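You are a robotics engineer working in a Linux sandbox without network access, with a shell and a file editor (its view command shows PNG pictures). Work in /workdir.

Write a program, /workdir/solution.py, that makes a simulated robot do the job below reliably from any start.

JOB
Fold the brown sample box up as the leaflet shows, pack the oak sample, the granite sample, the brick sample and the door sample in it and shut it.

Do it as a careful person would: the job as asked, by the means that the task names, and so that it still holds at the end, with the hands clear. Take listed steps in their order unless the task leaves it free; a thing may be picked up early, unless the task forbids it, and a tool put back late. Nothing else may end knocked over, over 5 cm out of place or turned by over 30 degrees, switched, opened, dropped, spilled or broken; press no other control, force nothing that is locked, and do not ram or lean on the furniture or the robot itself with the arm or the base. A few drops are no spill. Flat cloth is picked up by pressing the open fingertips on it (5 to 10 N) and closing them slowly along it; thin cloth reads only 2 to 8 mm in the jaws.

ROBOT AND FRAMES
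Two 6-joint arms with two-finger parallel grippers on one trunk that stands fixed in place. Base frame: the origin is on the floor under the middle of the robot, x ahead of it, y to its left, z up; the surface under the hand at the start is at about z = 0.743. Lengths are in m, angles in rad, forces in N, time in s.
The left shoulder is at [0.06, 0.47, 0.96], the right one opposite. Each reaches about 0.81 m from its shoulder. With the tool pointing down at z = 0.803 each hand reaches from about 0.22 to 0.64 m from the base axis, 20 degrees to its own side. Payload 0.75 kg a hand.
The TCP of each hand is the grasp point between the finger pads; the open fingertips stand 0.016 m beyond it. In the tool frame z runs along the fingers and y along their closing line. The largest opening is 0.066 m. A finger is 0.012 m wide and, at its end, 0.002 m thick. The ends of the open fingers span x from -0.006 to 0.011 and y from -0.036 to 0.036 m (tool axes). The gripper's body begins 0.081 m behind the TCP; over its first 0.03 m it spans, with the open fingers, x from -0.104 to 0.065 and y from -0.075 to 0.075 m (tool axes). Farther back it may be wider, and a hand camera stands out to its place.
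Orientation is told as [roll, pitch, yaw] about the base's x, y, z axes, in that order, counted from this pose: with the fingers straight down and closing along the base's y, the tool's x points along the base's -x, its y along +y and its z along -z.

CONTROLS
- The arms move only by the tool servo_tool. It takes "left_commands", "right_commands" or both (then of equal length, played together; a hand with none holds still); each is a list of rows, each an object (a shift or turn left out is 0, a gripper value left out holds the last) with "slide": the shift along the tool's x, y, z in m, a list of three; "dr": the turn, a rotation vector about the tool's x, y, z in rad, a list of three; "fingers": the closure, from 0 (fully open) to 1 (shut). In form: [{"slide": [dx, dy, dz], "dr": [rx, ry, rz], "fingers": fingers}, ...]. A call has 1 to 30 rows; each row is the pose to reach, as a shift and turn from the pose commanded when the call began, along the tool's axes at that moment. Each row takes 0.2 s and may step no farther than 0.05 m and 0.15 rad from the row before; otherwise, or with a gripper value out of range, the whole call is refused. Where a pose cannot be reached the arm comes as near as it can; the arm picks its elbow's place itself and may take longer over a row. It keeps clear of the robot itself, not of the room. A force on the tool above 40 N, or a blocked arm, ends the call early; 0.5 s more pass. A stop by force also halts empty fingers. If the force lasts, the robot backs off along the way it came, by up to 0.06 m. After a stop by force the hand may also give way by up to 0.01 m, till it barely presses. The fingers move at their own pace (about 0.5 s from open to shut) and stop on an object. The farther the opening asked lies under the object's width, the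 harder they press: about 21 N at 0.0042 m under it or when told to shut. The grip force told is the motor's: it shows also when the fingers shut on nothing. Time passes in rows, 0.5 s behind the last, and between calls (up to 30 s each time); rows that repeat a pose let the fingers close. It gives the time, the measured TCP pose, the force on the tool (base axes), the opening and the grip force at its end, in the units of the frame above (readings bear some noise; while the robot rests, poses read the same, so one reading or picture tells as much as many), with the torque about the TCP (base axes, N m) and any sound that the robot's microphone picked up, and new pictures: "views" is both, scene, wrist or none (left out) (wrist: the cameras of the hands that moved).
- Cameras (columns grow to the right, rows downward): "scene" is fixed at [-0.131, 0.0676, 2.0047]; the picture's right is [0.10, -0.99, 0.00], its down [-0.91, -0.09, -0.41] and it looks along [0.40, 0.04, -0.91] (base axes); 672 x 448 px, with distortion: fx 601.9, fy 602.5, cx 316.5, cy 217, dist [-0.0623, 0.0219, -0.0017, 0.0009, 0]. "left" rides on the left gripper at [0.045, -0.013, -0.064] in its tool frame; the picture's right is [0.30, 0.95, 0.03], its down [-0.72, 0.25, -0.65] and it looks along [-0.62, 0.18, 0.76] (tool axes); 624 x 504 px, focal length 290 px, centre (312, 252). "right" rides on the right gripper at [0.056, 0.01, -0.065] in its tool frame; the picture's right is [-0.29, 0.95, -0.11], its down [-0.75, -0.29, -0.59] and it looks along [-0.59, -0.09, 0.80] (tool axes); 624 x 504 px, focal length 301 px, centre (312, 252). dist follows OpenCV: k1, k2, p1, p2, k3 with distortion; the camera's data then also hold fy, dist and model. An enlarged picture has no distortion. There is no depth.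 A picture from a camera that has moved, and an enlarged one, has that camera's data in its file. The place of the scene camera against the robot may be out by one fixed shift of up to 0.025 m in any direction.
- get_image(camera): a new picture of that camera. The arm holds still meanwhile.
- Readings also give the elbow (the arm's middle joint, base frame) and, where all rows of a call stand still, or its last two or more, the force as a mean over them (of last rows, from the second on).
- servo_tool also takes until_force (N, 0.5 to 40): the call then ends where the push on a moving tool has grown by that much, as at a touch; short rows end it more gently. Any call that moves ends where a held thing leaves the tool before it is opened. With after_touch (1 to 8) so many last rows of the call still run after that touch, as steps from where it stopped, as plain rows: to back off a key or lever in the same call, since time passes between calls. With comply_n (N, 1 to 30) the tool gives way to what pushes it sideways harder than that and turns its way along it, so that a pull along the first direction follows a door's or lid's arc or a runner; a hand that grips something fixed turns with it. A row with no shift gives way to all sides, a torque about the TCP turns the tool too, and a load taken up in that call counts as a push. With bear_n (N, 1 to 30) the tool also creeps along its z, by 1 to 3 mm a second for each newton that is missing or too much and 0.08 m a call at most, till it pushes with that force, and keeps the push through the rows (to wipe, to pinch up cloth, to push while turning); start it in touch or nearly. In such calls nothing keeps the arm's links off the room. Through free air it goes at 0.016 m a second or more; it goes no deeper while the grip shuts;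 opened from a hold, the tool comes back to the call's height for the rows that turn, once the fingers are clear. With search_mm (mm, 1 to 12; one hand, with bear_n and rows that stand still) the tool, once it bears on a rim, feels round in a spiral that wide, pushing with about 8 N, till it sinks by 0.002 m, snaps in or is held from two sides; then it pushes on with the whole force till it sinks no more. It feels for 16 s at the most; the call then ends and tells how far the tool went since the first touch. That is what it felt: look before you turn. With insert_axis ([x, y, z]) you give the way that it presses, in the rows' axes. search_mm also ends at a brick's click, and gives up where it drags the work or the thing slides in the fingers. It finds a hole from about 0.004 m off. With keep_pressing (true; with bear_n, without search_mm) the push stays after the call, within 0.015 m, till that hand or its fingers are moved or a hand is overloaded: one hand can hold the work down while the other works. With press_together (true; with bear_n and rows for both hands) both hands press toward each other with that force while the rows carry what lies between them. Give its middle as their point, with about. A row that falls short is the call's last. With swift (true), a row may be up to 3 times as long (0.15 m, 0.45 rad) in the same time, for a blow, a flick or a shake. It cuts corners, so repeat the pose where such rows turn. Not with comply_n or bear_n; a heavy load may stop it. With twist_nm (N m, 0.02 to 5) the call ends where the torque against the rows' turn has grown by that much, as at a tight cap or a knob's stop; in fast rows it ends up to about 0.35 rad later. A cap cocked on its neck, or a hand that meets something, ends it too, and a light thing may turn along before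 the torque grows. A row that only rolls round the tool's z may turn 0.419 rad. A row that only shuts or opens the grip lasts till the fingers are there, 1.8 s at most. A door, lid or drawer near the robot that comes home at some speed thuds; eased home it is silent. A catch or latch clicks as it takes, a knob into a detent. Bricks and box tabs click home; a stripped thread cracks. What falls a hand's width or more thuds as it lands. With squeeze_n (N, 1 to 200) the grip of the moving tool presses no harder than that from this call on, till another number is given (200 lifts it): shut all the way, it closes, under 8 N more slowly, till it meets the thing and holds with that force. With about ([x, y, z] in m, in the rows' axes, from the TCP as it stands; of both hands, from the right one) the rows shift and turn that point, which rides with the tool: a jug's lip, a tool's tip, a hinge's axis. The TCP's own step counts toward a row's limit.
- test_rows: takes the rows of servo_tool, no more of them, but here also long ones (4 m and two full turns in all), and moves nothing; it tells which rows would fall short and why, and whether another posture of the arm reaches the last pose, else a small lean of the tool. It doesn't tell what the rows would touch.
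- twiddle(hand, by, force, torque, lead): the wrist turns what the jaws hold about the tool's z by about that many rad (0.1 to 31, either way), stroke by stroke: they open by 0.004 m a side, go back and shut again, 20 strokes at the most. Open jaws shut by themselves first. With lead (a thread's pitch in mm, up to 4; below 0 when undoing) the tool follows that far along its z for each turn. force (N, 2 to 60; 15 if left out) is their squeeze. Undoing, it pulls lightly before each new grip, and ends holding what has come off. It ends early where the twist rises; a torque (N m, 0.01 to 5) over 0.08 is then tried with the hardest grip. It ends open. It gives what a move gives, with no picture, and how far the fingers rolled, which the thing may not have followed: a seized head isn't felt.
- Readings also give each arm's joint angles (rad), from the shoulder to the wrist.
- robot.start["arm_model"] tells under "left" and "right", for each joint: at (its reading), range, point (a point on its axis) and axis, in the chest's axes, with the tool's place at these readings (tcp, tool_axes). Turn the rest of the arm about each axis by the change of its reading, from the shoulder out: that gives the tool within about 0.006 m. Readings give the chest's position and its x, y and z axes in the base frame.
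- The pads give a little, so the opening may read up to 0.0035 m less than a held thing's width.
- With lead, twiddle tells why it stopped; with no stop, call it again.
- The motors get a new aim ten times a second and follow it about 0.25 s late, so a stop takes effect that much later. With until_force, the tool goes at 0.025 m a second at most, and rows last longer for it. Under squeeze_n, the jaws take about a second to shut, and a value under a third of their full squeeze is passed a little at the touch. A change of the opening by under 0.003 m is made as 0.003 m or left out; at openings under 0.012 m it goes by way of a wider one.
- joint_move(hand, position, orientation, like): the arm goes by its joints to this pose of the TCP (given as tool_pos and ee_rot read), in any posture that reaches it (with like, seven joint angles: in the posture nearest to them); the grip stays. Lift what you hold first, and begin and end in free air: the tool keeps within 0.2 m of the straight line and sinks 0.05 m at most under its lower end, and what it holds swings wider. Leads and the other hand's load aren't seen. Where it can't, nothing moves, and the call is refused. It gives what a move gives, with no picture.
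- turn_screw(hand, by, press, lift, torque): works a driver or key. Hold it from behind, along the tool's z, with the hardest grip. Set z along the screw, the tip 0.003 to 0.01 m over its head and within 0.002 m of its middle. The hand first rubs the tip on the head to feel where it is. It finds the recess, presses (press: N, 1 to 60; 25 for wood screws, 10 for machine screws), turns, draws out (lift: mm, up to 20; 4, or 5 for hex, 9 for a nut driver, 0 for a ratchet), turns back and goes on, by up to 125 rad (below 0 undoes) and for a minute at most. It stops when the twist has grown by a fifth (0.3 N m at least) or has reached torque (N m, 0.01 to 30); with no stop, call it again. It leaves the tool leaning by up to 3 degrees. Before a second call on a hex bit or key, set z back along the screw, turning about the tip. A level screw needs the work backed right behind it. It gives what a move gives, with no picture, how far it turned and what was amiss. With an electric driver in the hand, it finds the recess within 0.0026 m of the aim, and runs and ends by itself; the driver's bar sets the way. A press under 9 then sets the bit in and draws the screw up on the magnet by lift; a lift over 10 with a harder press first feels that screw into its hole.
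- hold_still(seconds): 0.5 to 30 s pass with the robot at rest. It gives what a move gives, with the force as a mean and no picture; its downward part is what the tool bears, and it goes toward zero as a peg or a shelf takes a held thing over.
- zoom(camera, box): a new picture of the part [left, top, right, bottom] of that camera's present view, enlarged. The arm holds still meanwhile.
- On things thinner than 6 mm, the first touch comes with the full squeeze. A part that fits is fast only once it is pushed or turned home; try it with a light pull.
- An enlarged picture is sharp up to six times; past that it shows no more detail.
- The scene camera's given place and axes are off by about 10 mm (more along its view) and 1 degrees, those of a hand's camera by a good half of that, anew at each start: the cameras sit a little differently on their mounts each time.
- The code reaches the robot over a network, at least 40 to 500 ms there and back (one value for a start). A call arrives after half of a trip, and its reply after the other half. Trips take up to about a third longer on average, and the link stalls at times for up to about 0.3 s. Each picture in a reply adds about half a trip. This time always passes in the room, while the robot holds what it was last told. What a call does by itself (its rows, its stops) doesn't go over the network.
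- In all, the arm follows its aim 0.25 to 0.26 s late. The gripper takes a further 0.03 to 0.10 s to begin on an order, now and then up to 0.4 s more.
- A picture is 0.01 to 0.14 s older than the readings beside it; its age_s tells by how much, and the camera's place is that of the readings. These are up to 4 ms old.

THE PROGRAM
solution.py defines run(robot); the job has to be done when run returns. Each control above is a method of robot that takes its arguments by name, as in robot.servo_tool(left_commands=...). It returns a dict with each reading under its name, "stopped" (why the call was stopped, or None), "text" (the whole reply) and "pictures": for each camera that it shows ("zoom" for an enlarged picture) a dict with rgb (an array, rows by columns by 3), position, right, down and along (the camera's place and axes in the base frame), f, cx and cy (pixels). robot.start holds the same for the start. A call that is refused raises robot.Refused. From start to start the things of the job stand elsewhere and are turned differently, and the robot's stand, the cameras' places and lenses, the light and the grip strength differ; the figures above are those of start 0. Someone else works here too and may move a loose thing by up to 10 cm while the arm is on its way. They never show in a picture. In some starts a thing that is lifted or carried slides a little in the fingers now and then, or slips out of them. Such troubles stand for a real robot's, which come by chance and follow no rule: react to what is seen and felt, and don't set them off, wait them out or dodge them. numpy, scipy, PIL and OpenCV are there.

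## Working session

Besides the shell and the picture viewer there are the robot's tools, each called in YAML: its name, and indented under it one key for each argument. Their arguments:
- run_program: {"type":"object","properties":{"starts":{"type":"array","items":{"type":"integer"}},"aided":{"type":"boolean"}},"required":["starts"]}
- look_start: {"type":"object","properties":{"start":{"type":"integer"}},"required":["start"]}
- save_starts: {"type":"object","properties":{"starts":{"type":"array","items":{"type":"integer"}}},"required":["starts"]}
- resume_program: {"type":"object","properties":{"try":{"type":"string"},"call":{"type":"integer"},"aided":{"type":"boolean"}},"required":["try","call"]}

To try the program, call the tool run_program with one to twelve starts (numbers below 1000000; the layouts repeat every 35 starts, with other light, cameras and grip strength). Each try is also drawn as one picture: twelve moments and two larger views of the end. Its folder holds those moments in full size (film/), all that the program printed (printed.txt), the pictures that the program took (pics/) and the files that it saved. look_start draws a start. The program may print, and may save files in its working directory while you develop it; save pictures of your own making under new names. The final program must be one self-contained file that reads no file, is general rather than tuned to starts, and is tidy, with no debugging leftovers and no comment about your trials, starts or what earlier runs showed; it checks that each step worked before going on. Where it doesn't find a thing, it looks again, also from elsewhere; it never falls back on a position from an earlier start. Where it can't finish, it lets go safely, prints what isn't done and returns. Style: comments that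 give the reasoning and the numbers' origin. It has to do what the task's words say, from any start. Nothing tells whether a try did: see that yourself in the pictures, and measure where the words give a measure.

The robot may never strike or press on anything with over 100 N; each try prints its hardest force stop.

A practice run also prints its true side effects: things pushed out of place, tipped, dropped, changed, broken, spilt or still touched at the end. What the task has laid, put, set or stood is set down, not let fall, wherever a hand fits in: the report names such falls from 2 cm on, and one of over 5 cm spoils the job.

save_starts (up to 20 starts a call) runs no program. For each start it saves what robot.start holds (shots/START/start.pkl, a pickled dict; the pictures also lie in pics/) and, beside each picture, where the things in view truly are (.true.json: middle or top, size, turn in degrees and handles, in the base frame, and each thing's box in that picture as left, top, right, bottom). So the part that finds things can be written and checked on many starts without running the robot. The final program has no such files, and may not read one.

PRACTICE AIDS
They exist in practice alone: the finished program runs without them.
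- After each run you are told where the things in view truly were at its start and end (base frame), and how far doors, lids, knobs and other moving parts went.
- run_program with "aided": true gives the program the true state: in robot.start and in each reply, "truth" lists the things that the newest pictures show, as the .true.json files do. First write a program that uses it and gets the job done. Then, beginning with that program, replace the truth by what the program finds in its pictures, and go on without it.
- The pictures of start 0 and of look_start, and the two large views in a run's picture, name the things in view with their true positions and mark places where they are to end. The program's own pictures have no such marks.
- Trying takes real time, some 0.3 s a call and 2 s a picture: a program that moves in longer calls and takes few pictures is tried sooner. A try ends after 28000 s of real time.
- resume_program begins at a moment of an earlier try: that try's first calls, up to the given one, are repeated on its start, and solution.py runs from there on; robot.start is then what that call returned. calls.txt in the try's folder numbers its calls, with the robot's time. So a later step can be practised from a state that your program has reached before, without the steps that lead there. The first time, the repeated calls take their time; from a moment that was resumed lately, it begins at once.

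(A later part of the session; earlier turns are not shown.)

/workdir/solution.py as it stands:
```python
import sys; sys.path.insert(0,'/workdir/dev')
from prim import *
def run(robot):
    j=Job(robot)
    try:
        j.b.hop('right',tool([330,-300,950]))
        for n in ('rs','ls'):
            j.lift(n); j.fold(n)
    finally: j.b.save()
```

```bash
cd /workdir && ls && ls dev tmp runs && wc -l dev/*.py solution.py && cat dev/kin.py dev/box.py
```

```text
dev
last.sh
mont.py
pics
runs
shots
solution.py
start0
tmp
dev:
__pycache__
bot0.py
bot1.py
box.py
kin.py
prim.py
vis0.py

runs:
002_start1
003_start10
004_start11
005_start11
006_start11
007_start11
008_start11
009_start11

tmp:
a.png
b.png
cal.py
err.py
m0.png
m12.png
m6.png
rect.py
rect0.png
rect1.png
top.py
   37 dev/bot0.py
   80 dev/bot1.py
   27 dev/box.py
   44 dev/kin.py
   67 dev/prim.py
   57 dev/vis0.py
    9 solution.py
  321 total
import numpy as np, cv2, json, pickle, os
from scipy.spatial.transform import Rotation as Rot
DOWN=np.diag([-1.,1.,-1.])
def rot(axis,a):
    axis=np.asarray(axis,float); return cv2.Rodrigues(axis/np.linalg.norm(axis)*a)[0]
def rotv(v): return cv2.Rodrigues(np.asarray(v,float))[0]
def logv(R): return Rot.from_matrix(R).as_rotvec()
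X,Y,Z=np.eye(3)
def pose(R=np.eye(3),p=(0,0,0)):
    T=np.eye(4); T[:3,:3]=R; T[:3,3]=p; return T
def inv(T): return pose(T[:3,:3].T,-T[:3,:3].T@T[:3,3])
def app(T,P): return np.asarray(P,float)@T[:3,:3].T+T[:3,3]
def unit(v): v=np.asarray(v,float); return v/np.linalg.norm(v)
def read_pose(r,h): return pose(Rot.from_euler('xyz',r[h+'_ee_rot']).as_matrix()@DOWN,r[h+'_tool_pos'])
SH={'left':np.array([0.06,0.4698,0.96]),'right':np.array([0.06,-0.4702,0.96])}
L1=np.hypot(0.05955,0.3); A1=np.arctan2(0.05955,0.3); L2=0.3; L3=0.19974
TOOL0=np.array([[0,0,1.],[0,1,0],[-1,0,0]])
LO=np.array([-3.054,-1.815,-1.536,-3.054,-1.832,-3.054]); HI=np.array([3.054,1.2217,1.536,3.054,2.199,3.054])
# own joint convention: waist +z, shoulder +y, elbow +y (0: forearm square to upper arm's long part), roll +x, pitch +y, roll +x
def chain(h,q):
    R1=rot(Z,q[0]); R2=R1@rot(Y,q[1]); e=SH[h]+R2@[0.05955,0,0.3]; R3=R2@rot(Y,q[2]); w=e+R3[:,0]*L2
    R4=R3@rot(X,q[3]); R5=R4@rot(Y,q[4]); R6=R5@rot(X,q[5])
    return pose(R6@TOOL0,w+R6[:,0]*L3),np.array([SH[h],SH[h],e,w,w,w]),np.array([Z,R1[:,1],R1[:,1],R3[:,0],R4[:,1],R5[:,0]])
def fk(h,q): return chain(h,q)[0]
def ik(h,T,near=None):
    w=T[:3,3]-L3*T[:3,2]-SH[h]; q0=np.arctan2(w[1],w[0]); r=np.hypot(w[0],w[1]); d=np.linalg.norm(w)
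    if d>L1+L2-0.001 or d<0.05: return None
    a=np.arccos((L1*L1+d*d-L2*L2)/(2*L1*d)); b=np.arccos((L1*L1+L2*L2-d*d)/(2*L1*L2))
    q1=np.arctan2(r,w[2])-a-A1; q2=np.pi/2-b+A1
    M=(rot(Z,q0)@rot(Y,q1+q2)).T@T[:3,:3]@TOOL0.T
    q4=np.arccos(np.clip(M[0,0],-1,1)); q3=np.arctan2(M[1,0],-M[2,0]); q5=np.arctan2(M[0,1],M[0,2])
    q=np.array([q0,q1,q2,q3,q4,q5])
    if near is not None:
        f=np.array([q0,q1,q2,q3-np.sign(q3)*np.pi,-q4,q5-np.sign(q5)*np.pi])
        if np.abs(f-near)[3:5].sum()<np.abs(q-near)[3:5].sum(): return f
    return q
def between(A,B,s): return pose(A[:3,:3]@rotv(s*logv(A[:3,:3].T@B[:3,:3])),A[:3,3]+s*(B[:3,3]-A[:3,3]))
def line(A,B,step=0.03,turn=0.12):
    n=int(np.ceil(max(np.linalg.norm(B[:3,3]-A[:3,3])/step,np.linalg.norm(logv(A[:3,:3].T@B[:3,:3]))/turn,1e-9)))
    return [between(A,B,(k+1)/n) for k in range(n)]
def grav(h,q):
    T,P,A=chain(h,q)
    ms=[(0.79,P[1]+(P[2]-P[1])*0.7,1),(0.73,P[2]+(P[3]-P[2])*0.62,2),(0.115,P[3]+0.047*T[:3,2],4),(0.85,P[3]+0.11*T[:3,2]-0.012*T[:3,0],5)]
    return np.array([sum(np.cross(c-P[j],[0,0,-9.81*m])@A[j] for m,c,l in ms if l>=j) for j in range(6)])
from kin import *
# name: parent, point on crease (flat, mm), outward direction, outline (flat, mm)
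def _mirror(P): return [(-x,y) for x,y in P[::-1]]
def _both(P): return P+_mirror(P)
PANELS={'base':(None,(0,0),(0,1),_both([(96.5,-81.5),(96.5,81.5)])),
 'fw':('base',(0,-81.5),(0,-1),_both([(98.3,-136.5),(98.3,-87),(96.5,-81.5)])),
 'wt':('fw',(0,-136.5),(0,-1),_both([(94,-143.5),(94,-136.5)])),
 'iw':('wt',(0,-143.5),(0,-1),_both([(36,-196),(38,-199),(69,-199),(71,-196),(91,-196),(94,-143.5)])),
 'bw':('base',(0,81.5),(0,1),_both([(96.5,81.5),(97,136.6)])),
 'l':('bw',(0,136.6),(0,1),_both([(93,136.6),(93,142),(91.5,142),(91.5,281.2),(93,281.2),(93,288.5)])),
 'lf':('l',(0,288.5),(0,1),_both([(87.5,288.5),(76,334.4)]))}
for c,m in (('r',1),('l',-1)):
    f=(lambda P:P) if m>0 else _mirror
    PANELS[c+'s']=('base',(m*96.5,0),(m,0),f([(96.5,-78.3),(152,-78.3),(152,78.3),(96.5,78.3)]))
    PANELS[c+'fe']=(c+'s',(m*125,-78.3),(0,-1),f([(100,-78.3),(100,-138.2),(140,-138.2),(150,-118.2),(150,-78.3)]))
    PANELS[c+'be']=(c+'s',(m*125,78.3),(0,1),f([(150,78.3),(150,116.8),(140,136.8),(100,136.8),(100,78.3)]))
    PANELS[c+'lw']=('l',(m*91.5,228),(m,0),f([(91.5,142),(102,143.6),(111.4,149.9),(120.4,160),(130.1,174.5),(139.4,192.8),(139.4,262.8),(91.5,281.2)]))
WIDTH={'rs':55.5,'ls':55.5,'rlw':47.9,'llw':47.9,'lf':45.9,'iw':52.5,'wt':59.5,'rfe':59.9,'lfe':59.9,'rbe':58.5,'lbe':58.5}
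def crease(n):
    """flat frame on the crease: x outward, z up (inner face), y = z cross x; folding turns about -y"""
    _,p,u,_=PANELS[n]; u=np.array([*u,0.]); return pose(np.stack([u,np.cross(Z,u),Z],1),[p[0]/1e3,p[1]/1e3,0.0015])
def frames(ang):
    F={'base':np.eye(4)}
    for n,(par,*_) in PANELS.items():
        if par: C=crease(n); F[n]=F[par]@C@pose(rot(Y,-np.radians(ang.get(n,0))))@inv(C)
    return F
def hinge(B,ang,n): return B@frames(ang)[PANELS[n][0]]@crease(n)
```

```bash
cd /workdir && cat dev/bot0.py dev/bot1.py dev/prim.py solution.py
```

```text
from kin import *
np.set_printoptions(precision=4,suppress=True,linewidth=200)
class Bot:
    def __init__(s,robot):
        s.robot=robot; s.r=robot.start; s.log=[]
        s.cmd={h:read_pose(s.r,h) for h in SH}
        s.keep(s.r,'start')
    def keep(s,r,name):
        if 'left_tool_pos' in r: s.r=r
        e={k:v for k,v in r.items() if k!='pictures'}; e['call']=name; e['cmd']={h:s.cmd[h].copy() for h in SH}; e['read']={h:read_pose(s.r,h) for h in SH}
        e['pictures']={c:{k:(v if k!='rgb' else cv2.imencode('.png',v)[1]) for k,v in p.items()} for c,p in r.get('pictures',{}).items()}
        s.log.append(e); return r
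    def save(s): pickle.dump(s.log,open('log.pkl','wb'))
    def jump(s,h,T):
        r=s.robot.joint_move(hand=h,position=T[:3,3].tolist(),orientation=Rot.from_matrix(T[:3,:3]@DOWN).as_euler('xyz').tolist())
        s.cmd[h]=T.copy(); return s.keep(r,'jump')
    def play(s,paths,grip={},**kw):
        n=max(len(p) for p in paths.values())
        for k in range(0,n,30):
            a={}
            for h,p in paths.items():
                p=(p+[p[-1]]*(n-len(p)))[k:k+30]; I=inv(s.cmd[h]); rows=[]
                for j,T in enumerate(p):
                    D=I@T; row={'slide':D[:3,3].tolist(),'dr':logv(D[:3,:3]).tolist()}
                    if h in grip: row['fingers']=float(grip[h] if np.isscalar(grip[h]) else grip[h][min(k+j,len(grip[h])-1)])
                    rows.append(row)
                a[h+'_commands']=rows; s.cmd[h]=p[-1].copy()
            r=s.keep(s.robot.servo_tool(**a,**{q:v for q,v in kw.items() if q!='views' or k+30>=n}),'servo')
            if r['stopped']: print('STOP',r['t'],r['stopped']); break
        return r
    def go(s,h,T,step=0.03,turn=0.12,grip=None,hold=0,**kw):
        return s.play({h:line(s.cmd[h],T,step,turn)+[T]*hold},{} if grip is None else {h:grip},**kw)
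    def pic(s,c): return s.keep(s.robot.get_image(camera=c),'pic')
    def zoom(s,c,box): return s.keep(s.robot.zoom(camera=c,box=[int(b) for b in box]),'zoom')
def truth_box(r):
    T={o['name']:o for o in r['truth']}; b=T['brown sample box']; c=np.array(b['centre']); a=np.radians(b['yaw'])
    return pose(rot(Z,a),[c[0],c[1],b['foot_top_z'][0]])
from bot0 import *
from vis0 import *
TIP=np.array([0.001,0,0.016])
def sagfric(h,q):
    g=grav(h,q)
    return np.array([0,2.3*g[1],2.1*g[2],0,3*g[4],0])/1e3, np.array([3,4+1.25*abs(g[1]),8.5,3,4,3])/1e3
class Bot1(Bot):
    def __init__(s,robot,cal,name='state'):
        super().__init__(robot); s.cal=cal; s.dir={h:np.zeros(6) for h in SH}; s.trim={h:np.zeros(6) for h in SH}
        f=f'/workdir/tmp/{name}.pkl'
        s.q={h:ik(h,read_pose(s.r,h)) for h in SH}
        if s.r['t']<0.5:
            for h in SH: s.cmd[h]=pose(DOWN,s.cmd[h][:3,3]+[0,0,0.004])
        else:
            import glob
            for f in sorted(glob.glob('/workdir/runs/*/log.pkl'))[::-1]:
                m=[e for e in pickle.load(open(f,'rb')) if -0.01<=s.r['t']-e.get('t',-9)<1.5 and np.abs(np.subtract(e['left_tool_pos'],s.r['left_tool_pos'])).max()<0.001 and e['call']!='start']
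                if m: s.cmd=m[-1]['cmd']; s.q,s.dir,s.trim=m[-1]['st']; break
            else: print('NO STATE')
    def keep(s,r,name):
        import copy
        r=super().keep(r,name)
        if name!='start': s.log[-1]['st']=copy.deepcopy((s.q,s.dir,s.trim))
        return r
    def true(s,h,q): return s.cal[h][1]@fk(h,q+s.cal[h][0])@pose(p=TIP)
    def joints(s,h,T):
        q=ik(h,inv(s.cal[h][1])@T@pose(p=-TIP),s.q[h]); assert q is not None and (q>LO).all() and (q<HI).all(),(h,T,q)
        return q-s.cal[h][0]
    def at(s,h): return s.true(h,ik(h,read_pose(s.r,h),s.q[h]))
    def aim(s,h): return s.true(h,s.q[h])
    def order(s,h):
        sag,fr=sagfric(h,s.q[h]); return fk(h,s.q[h]-sag+fr*s.dir[h]+s.trim[h])
    def path(s,h,Ts,ff=1):
        out=[]
        for T in Ts:
            q=s.joints(h,T); d=q-s.q[h]; s.dir[h]=np.clip(s.dir[h]+ff*d/0.003,-1,1); s.trim[h]*=np.exp(-np.abs(d)/0.1); s.q[h]=q; out.append(s.order(h))
        return out
    def hop(s,h,T):
        s.q[h]=s.joints(h,T); s.dir[h]*=0; s.trim[h]*=0; return s.jump(h,s.order(h))
    def follow(s,h,Ts,grip=None,ff=1,**kw): return s.play({h:s.path(h,Ts,ff)},{} if grip is None else {h:grip},**kw)
    def move(s,h,T,step=0.025,turn=0.1,hold=0,**kw): return s.follow(h,line(s.aim(h),T,step,turn)+[T]*hold,**kw)
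    def settle(s,h,tol=0.001,n=4):
        for k in range(n):
            e=s.at(h)[:3,3]-s.aim(h)[:3,3]
            if np.linalg.norm(e)<tol: break
            d=s.q[h]-ik(h,read_pose(s.r,h),s.q[h])
            for j in range(6):
                if abs(d[j])<0.0015: continue
                if d[j]*s.dir[h][j]>0.9*abs(d[j]): s.trim[h][j]+=d[j]
                else: s.dir[h][j]=np.sign(d[j]); s.trim[h][j]=0
            s.play({h:[s.order(h)]*2})
        print('settle',k,np.round(1e3*(s.at(h)[:3,3]-s.aim(h)[:3,3]),1))
    def peek(s,p,w=60,tag=''):
        sc=s.scene; u=pix(sc,app(inv(cam_pose(sc)),p)); r=s.zoom('scene',[max(0,u[0]-w),max(0,u[1]-w*2/3),min(672,u[0]+w),min(448,u[1]+w*2/3)]); s.tell(r,tag); return r
    def tell(s,r,tag=''):
        T={o['name'].replace('brown sample box ',''):o for o in r.get('truth',[])}; b=T.get('brown sample box',{})
        print(len(s.log)-1,s.r['t'],tag,b.get('centre'),b.get('yaw'),b.get('tilt'),{''.join(w[0] for w in n.split()):o['now'] for n,o in T.items() if abs(o.get('now',0))>0.5},*[(s.r[h+'_ft_force'],s.r[h+'_opening'],s.r[h+'_grasp_force']) for h in s.show])
    show=['left']
def tool(p,z=-Z,y=Y):
    z=unit(z); y=unit(y-z*np.dot(y,z)); return pose(np.stack([np.cross(y,z),y,z],1),np.array(p)/1e3)
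def about(p,axis,deg):
    R=rot(axis,np.radians(deg)); p=np.array(p)/1e3; return pose(R,p-R@p)
CAL11={'left':(np.array([-9.9,13.5,-5.4,68.2,19.5,18.9])/1e3+np.array([0,-.5*7,1.6*3.6,0,0,0])/1e3,pose(rotv(np.array([4.6,-10.9,-13.7])/1e3),np.array([8.4,1.9,-1.7])/1e3)),
       'right':(np.array([-25,-1.7,-0.5,83,-5,-17.4])/1e3,pose(rot(Z,-0.006),[0,-0.0006,0]))}
B11=pose(np.eye(3),[0.407,0.134,0.731])
def start11(robot):
    b=Bot1(robot,CAL11); b.scene=pickle.load(open('/workdir/shots/11/start.pkl','rb'))['pictures']['scene']; return b,B11
KP=np.array([43,265,227,78,37,10.4])
def push(s,h,F,at=(0,0,0),lock=True):
    """feed a force F (base axes, by the tool on the world) forward"""
    s.F[h]=(np.array(F,float),np.array(at,float))
    if lock: s.dir[h]=np.array([0,1. if F[2]<0 else 0,0,0,0,0]); s.trim[h]*=0
def order(s,h):
    q=s.q[h]; sag,fr=sagfric(h,q); T,P,A=chain(h,q); F,at=s.F[h]; p=app(T,TIP+at)
    tau=np.array([np.cross(p-P[j],F)@A[j] for j in range(6)])
    return fk(h,q-sag+fr*s.dir[h]+s.trim[h]+tau/KP)
Bot1.push=push; Bot1.order=order; Bot1.F={h:(np.zeros(3),np.zeros(3)) for h in SH}
def angles(r): return {''.join(w[0] for w in o['name'].split()[3:]):o['now'] for o in r['truth'] if 'now' in o}
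def tbox(r,z=0.731):
    B=truth_box(r); B[2,3]=z; return B
from bot1 import *
from box import *
d2r=np.radians
def pol(r,a,off=0): a=d2r(a); return np.array([r*np.cos(a)+off*np.sin(a),r*np.sin(a)-off*np.cos(a)])
def ht(H,p,a,w=0,s=0,lean=0,flip=1):
    """tool in hinge frame H: point p (u,n mm) is w mm outward of the tool's middle; the hand lies in direction a (deg; 90 upright)"""
    back=np.array([np.cos(d2r(a)),0,np.sin(d2r(a))]); out=np.array([back[2],0,-back[0]])
    return H@tool(np.array([p[0],s,p[1]])-w*out,-(back*np.cos(d2r(lean))+Y*np.sin(d2r(lean))),flip*out)
BODY=np.array([(x,y,z) for x in (-22,22) for y in (-75,75) for z in (-88,-115)]+[(65,y,-80) for y in (-25,25)]+[(-104,y,z) for y in (-22,22) for z in (-125,-150)])/1e3
def cost(b,h,Ts,z0):
    c=0; prev=None
    for T in Ts:
        q=ik(h,inv(b.cal[h][1])@T@pose(p=-TIP))
        if q is None: return 1e9
        q=q-b.cal[h][0]; P=app(T,BODY)
        if (q<LO+.08).any() or (q>HI-.08).any() or P[:,2].min()<z0+.01 or ((P[:,0]<.19)&(P[:,2]<.86)).any(): return 1e9
        c=max(c,max(0,0.6-q[4])*10+max(0,abs(q[3])-1.5)*3+max(0,-0.8-q[2])*5+0.1*abs(q[5]))
        if prev is not None and np.abs(q-prev).max()>1.5: return 1e9
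        prev=q
    return c
def choose(b,h,gen,z0,leans=(0,-10,10,-20,20,-30,30,-40,40)):
    o=sorted((cost(b,h,gen(dict(lean=l,flip=f)),z0)+abs(l)/30,l,f) for l in leans for f in (1,-1))
    print('choose',np.round(o[0],2)); assert o[0][0]<1e8
    return dict(lean=o[0][1],flip=o[0][2])
def up(T,d): return pose(p=[0,0,d/1e3])@T
def transit(b,h,T,z):
    A=b.aim(h)
    if A[2,3]<z: b.move(h,up(A,1e3*(z-A[2,3])))
    G=up(T,max(0,1e3*(z-T[2,3]))); q1=ik(h,inv(b.cal[h][1])@G@pose(p=-TIP))-b.cal[h][0]; q0=b.q[h]; A=b.aim(h)
    n=int(max(np.abs(q1-q0)[[0,1,2,3,4,5]].sum()/0.13,np.linalg.norm(A[:3,3]-G[:3,3])/0.025))+1
    b.follow(h,[pose(b.true(h,q0+(q1-q0)*k/n)[:3,:3],A[:3,3]+(G[:3,3]-A[:3,3])*k/n) for k in range(1,n+1)])
    b.move(h,T)
class Job:
    def __init__(s,robot):
        s.b,s.B=start11(robot); s.z=s.B[2,3]; s.ang={}; s.h='left'; s.see([0,0,0],'start',130)
    def see(s,p,tag='',w=70,wrist=True):
        if wrist: s.ang.update(angles(s.b.pic(s.h)))
        r=s.b.peek(app(s.B,p),w,tag); s.ang.update(angles(r))
        T={''.join(w[0] for w in o['name'].split()[3:]):o for o in r['truth'] if 'now' in o}; B=tbox(r); num=den=0
        for n,o in T.items():
            if n in ('rs','ls','fw','bw','l','wt','iw'):
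                a=-B[:3,:3]@crease(n)[:3,1]; num+=np.cross(a,o['axis'])[2]; den+=1
        s.B=B@pose(rot(Z,num/max(den,1)))
    def lift(s,n,top=50,sq=15,fz=12,sv=0):
        b,h=s.b,s.h; H=hinge(s.B,s.ang,n); W=WIDTH[n]; P=(inv(s.B)@H)[:3,3]; op=min(66,W+12); m=(op-W)/2
        g=lambda k:[ht(H,(-m,1.5),87,-op/2,sv,**k)]+[ht(H,(1.5,1.5),87+a,-(W-2)/2,sv,**k) for a in np.linspace(0,top,int(top/2.5))]
        k=choose(b,h,g,s.z); Ts=g(k); b.follow(h,[b.aim(h)],grip=1-op/66,squeeze_n=200)
        transit(b,h,up(Ts[0],20),s.z+.09); b.move(h,up(Ts[0],5),step=.005); b.settle(h,.0015)
        b.push(h,[0,0,-fz]); b.move(h,Ts[0],step=0.001,ff=0)
        b.follow(h,[b.aim(h)]*5,grip=1,squeeze_n=sq); print('pinch',b.r['left_opening'])
        b.push(h,[0,0,-fz],[0,-k['flip']*W/2e3,0])
        b.follow(h,Ts[1:],ff=0); s.see(P,'lifted '+n)
        b.push(h,[0,0,0]); T=b.aim(h); b.follow(h,[up(T,d) for d in (2,4,6,9,14,20)],grip=1-op/66,squeeze_n=200); b.move(h,up(T,40)); s.see(P,'rest')
    def fold(s,n,top=158,a0=65,a1=135,depth=15,sv=0,fz=5,rest=None):
        b,h=s.b,s.h; H=hinge(s.B,s.ang,n); W=WIDTH[n]; P=(inv(s.B)@H)[:3,3]; th=s.ang[n] if rest is None else rest; r=W-depth; a0=max(a0,th)
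        g=lambda k:[ht(H,pol(r,a),a,0,sv,**k) for a in np.linspace(a0,a1,int((a1-a0)/3))]
        k=choose(b,h,g,s.z); Ts=g(k); op=36
        T0=ht(H,pol(r,th),a0,-4,sv,**k); b.follow(h,[b.aim(h)],grip=1-op/66,squeeze_n=200)
        transit(b,h,T0@pose(p=[0,0,-.035]),s.z+.09); b.move(h,T0,step=.008); s.see(P,'around')
        n_=14; b.follow(h,[ht(H,pol(r,a),a0,0,sv,**k) for a in np.linspace(th,a0,n_)],grip=list(1-np.linspace(3+depth*np.sin(d2r(a0-th)),3,n_)/66)); s.see(P,'closed')
        b.follow(h,[b.aim(h)]*2,grip=1); b.push(h,[0,0,-fz],lock=False)
        b.follow(h,Ts); s.see(P,'turned')
        b.push(h,[0,0,0],lock=False)
        aa=np.linspace(a1,top,10); ws=3+np.linspace(0,26,10)
        b.follow(h,[ht(H,pol(r,a,1.5),a1-(a-a1)*0.8,w/2,sv,**k) for a,w in zip(aa,ws)],grip=list(1-ws/66)); s.see(P,'pressed')
        aa=np.linspace(top,85,16)
        b.follow(h,[ht(H,pol(r,a,1.5),t,14.5,sv,**k) for a,t in zip(aa,np.linspace(a1-(top-a1)*.8,100,16))]); b.move(h,up(b.aim(h),40)); s.see(P,'rest')
import sys; sys.path.insert(0,'/workdir/dev')
from prim import *
def run(robot):
    j=Job(robot)
    try:
        j.b.hop('right',tool([330,-300,950]))
        for n in ('rs','ls'):
            j.lift(n); j.fold(n)
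    finally: j.b.save()
```

```bash
cd /workdir && cat dev/vis0.py tmp/cal.py last.sh mont.py
```

```text
from kin import *
from scipy import ndimage as ndi
HALF=[(0,-196),(36,-196),(38,-199),(69,-199),(71,-196),(91,-196),(94,-143.5),(94,-136.5),(98.3,-136.5),(98.3,-87),(96.5,-81.5),(96.5,-78.3),(100,-78.3),(100,-138.2),(140,-138.2),(150,-118.2),(150,-78.3),(152,-78.3),(152,78.3),(150,78.3),(150,116.8),(140,136.8),(100,136.8),(100,78.3),(96.5,78.3),(97,136.6),(93,136.6),(93,142),(102,143.6),(111.4,149.9),(120.4,160),(130.1,174.5),(139.4,192.8),(139.4,262.8),(93,281.2),(93,288.2),(87.5,288.6),(76,334.4),(0,334.4)]
OUT=np.array(HALF[1:-1]+[(-x,y) for x,y in HALF[-2:0:-1]])/1000
SLOT=[np.array([(a,-77.7),(a,-73.2),(b,-73.2),(b,-77.7)])/1000 for a,b in ((35,71.5),(-71.5,-35))]
def samples(step=0.004):
    P=[];N=[]
    for poly in [OUT]+SLOT:
        for a,b in zip(poly,np.roll(poly,-1,0)):
            L=np.linalg.norm(b-a); n=max(1,int(L/step)); d=(b-a)/L
            if L<0.003: continue
            for k in range(n): P.append([*(a+(b-a)*(k+.5)/n),0.003]); N.append([d[1],-d[0],0])
    return np.array(P),np.array(N)
SP,SN=samples()
def cam_pose(c):
    R=np.stack([c['right'],c['down'],c['along']],1); U,_,V=np.linalg.svd(R); return pose(U@V,c['position'])
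def pix(c,Pc):
    z=np.maximum(Pc[...,2],1e-4); x=Pc[...,0]/z; y=Pc[...,1]/z
    if c.get('dist') is not None:
        k1,k2,p1,p2,k3=c['dist']; r2=np.minimum(x*x+y*y,2); g=1+k1*r2+k2*r2**2+k3*r2**3
        x,y=x*g+2*p1*x*y+p2*(r2+2*x*x),y*g+p1*(r2+2*y*y)+2*p2*x*y
    return np.stack([c['cx']+c['f']*x-.5,c['cy']+c.get('fy',c['f'])*y-.5],-1)
def decode(c):
    c=dict(c); c['rgb']=cv2.imdecode(c['rgb'],1); return c
def chroma(rgb):
    f=cv2.GaussianBlur(rgb.astype(np.float32),(0,0),0.8)+6; return (f[...,0]-f[...,2])/f.sum(-1), f
def fit_flat(c,CB,iters=(40,30,20,12,8,5,4,3)):
    """CB: box->camera"""
    ch,f=chroma(c['rgb']); H,W=ch.shape
    g=f[...,0]-f[...,2]
    m=np.zeros((H,W),np.uint8)
    G=np.stack(np.meshgrid(np.arange(-.09,.09,.005),np.arange(-.18,.3,.005),[.003]),-1).reshape(-1,3)
    u=pix(c,app(CB,G)).astype(int); u=u[(u[:,0]>=0)&(u[:,0]<W)&(u[:,1]>=0)&(u[:,1]<H)]
    card=np.percentile(ch[u[:,1],u[:,0]],70); lum=np.percentile(f.sum(-1)[u[:,1],u[:,0]],70)
    CB0=CB.copy()
    for R in iters:
        Pc=app(CB,SP); uv=pix(c,Pc); t=pix(c,app(CB,SP+1e-4*np.cross(Z,SN)))-uv; n=pix(c,app(CB,SP+1e-4*SN))-uv
        t/=np.linalg.norm(t,axis=1)[:,None]+1e-12; n-=t*(n*t).sum(1)[:,None]; n/=np.linalg.norm(n,axis=1)[:,None]+1e-12
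        ok=(Pc[:,2]>0.03)&(uv[:,0]>3)&(uv[:,0]<W-4)&(uv[:,1]>3)&(uv[:,1]<H-4)
        s=np.arange(-R-2,R+2.01,0.5); q=uv[:,None]+s[None,:,None]*n[:,None]
        pr=ndi.map_coordinates(g,[q[...,1],q[...,0]],order=1,mode='nearest'); pc=ndi.map_coordinates(ch,[q[...,1],q[...,0]],order=1,mode='nearest')
        d=(pr[:,2:-6]-pr[:,6:-2])*(pc[:,:-8]>0.6*card)*(1-0.5*(s[4:-4]/R)**2)
        k=d.argmax(1); i=np.arange(len(k)); ok&=d[i,k]>0.2*card*lum; kk=np.clip(k,1,d.shape[1]-2)
        a,b_,c_=d[i,kk-1],d[i,kk],d[i,kk+1]; off=s[4:-4][kk]+0.5*np.clip(0.5*(a-c_)/(a-2*b_+c_-1e-9),-1,1)
        tgt=(uv+off[:,None]*n)[ok]; nn=n[ok]; P=SP[ok]
        for it in range(6):
            Pc=app(CB,P); u0=pix(c,Pc); r=((tgt-u0)*nn).sum(1)
            D=np.stack([((pix(c,Pc+1e-5*e)-u0)*nn).sum(1)/1e-5 for e in np.eye(3)],1)
            J=np.hstack([D,np.cross(Pc,D)]); w=1/(1+(r/max(0.6,R/6))**2)**2
            A=J.T@(J*w[:,None])+np.diag([1e4]*3+[1e2]*3); x=np.linalg.solve(A,J.T@(w*r)); CB=pose(rotv(x[3:]),x[:3])@CB
    return CB,dict(n=int((np.abs(r)<1).sum()),m=len(r),sd=np.sqrt(np.diag(np.linalg.inv(A))),tgt=tgt,r=r,A=A)
def draw(c,CB,col=(0,255,0),im=None):
    im=c['rgb'][...,::-1].copy() if im is None else im
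    Pc=app(CB,SP)
    for u in pix(c,Pc[Pc[:,2]>0.02]):
        if np.abs(u).max()<5000: cv2.circle(im,(int(round(u[0])),int(round(u[1]))),1,col,-1)
    return im
import sys; sys.path[:0]=['dev','.']
from vis0 import *
from scipy.optimize import least_squares
np.set_printoptions(precision=1,suppress=True,linewidth=200)
F=pickle.load(open(sys.argv[1]+'/fits.pkl','rb'))
def grav(h,q):
    T,P,A=chain(h,q)
    ms=[(0.79,P[1]+(P[2]-P[1])*0.7,1),(0.73,P[2]+(P[3]-P[2])*0.62,2),(0.115,P[3]+0.047*T[:3,2],4),(0.85,P[3]+0.11*T[:3,2]-0.012*T[:3,0],5)]
    return np.array([sum(np.cross(c-P[j],[0,0,-9.81*m])@A[j] for m,c,l in ms if l>=j) for j in range(6)])
for h in SH:
    D=[f for f in F if f[0]==h and f[4]['n']>100 and f[4]['n']>0.85*f[4]['m']]
    Q=[ik(h,d[1]) for d in D]; G=[grav(h,q) for q in Q]
    def res(x,raw=False):
        o=[]
        for (h_,T,C,Ct,info,cmd),q,g in zip(D,Q,G):
            M=inv(T)@C; P=pose(rotv(x[21:24]),x[18:21])@fk(h,q+x[:6]+x[12:18]*g)@M@pose(rotv(x[9:12]),x[6:9]); E=inv(P)@Ct
            e=np.r_[E[:3,3],logv(E[:3,:3])]
            if raw:
                E2=Ct@inv(M); P2=P@inv(M); o.append(np.r_[(E2[:3,3]-P2[:3,3])*1e3,np.degrees(logv(E2[:3,:3]@P2[:3,:3].T))])
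            else: o.append(np.linalg.cholesky(np.linalg.inv(np.linalg.inv(info['A'])+np.diag([0.0005]*3+[0.002]*3)**2)).T@e)
        return np.array(o) if raw else np.r_[np.ravel(o),x/sig]
    for name,sig in (('off+cam',np.r_[[.05]*6,[.005]*3,[.01]*3,[1e-6]*6,[.0005]*3,1e-6,1e-6,.005]),('+sag',np.r_[[.05]*6,[.005]*3,[.01]*3,[.02]*6,[.0005]*3,1e-6,1e-6,.005]),('+base',np.r_[[.05]*6,[.005]*3,[.01]*3,[.02]*6,[.05]*3,[.05]*3])):
        s=least_squares(res,np.zeros(24),x_scale=sig); r=res(s.x,True); print(h,name,round(s.cost),s.x*1e3,'\n  rms',np.sqrt((r**2).mean(0)))
        if name=='+sag': print(r.T)
R=$(ls -d runs/* | tail -1); python3 mont.py tmp/a.png ${1:-4} ${2:-400} $(ls $R/pics/*${3}.png | grep -v /000_)
import sys, cv2, numpy as np
def mont(files,out,cols=2,w=None):
    ims=[cv2.imread(f) if isinstance(f,str) else f for f in files]
    W=w or max(i.shape[1] for i in ims)
    ims=[cv2.resize(i,(W,int(i.shape[0]*W/i.shape[1])),interpolation=cv2.INTER_AREA) for i in ims]
    H=max(i.shape[0] for i in ims)
    o=[]
    for i,f in zip(ims,files):
        c=np.zeros((H,W,3),np.uint8); c[:i.shape[0]]=i
        if isinstance(f,str): cv2.putText(c,f.split('/')[-1][:-4],(3,14),0,0.5,(0,255,255),1)
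        o.append(c)
    while len(o)%cols: o.append(np.zeros((H,W,3),np.uint8))
    cv2.imwrite(out,np.vstack([np.hstack(o[k:k+cols]) for k in range(0,len(o),cols)]))
if __name__=='__main__':
    mont(sys.argv[4:],sys.argv[1],int(sys.argv[2]),int(sys.argv[3]))
```

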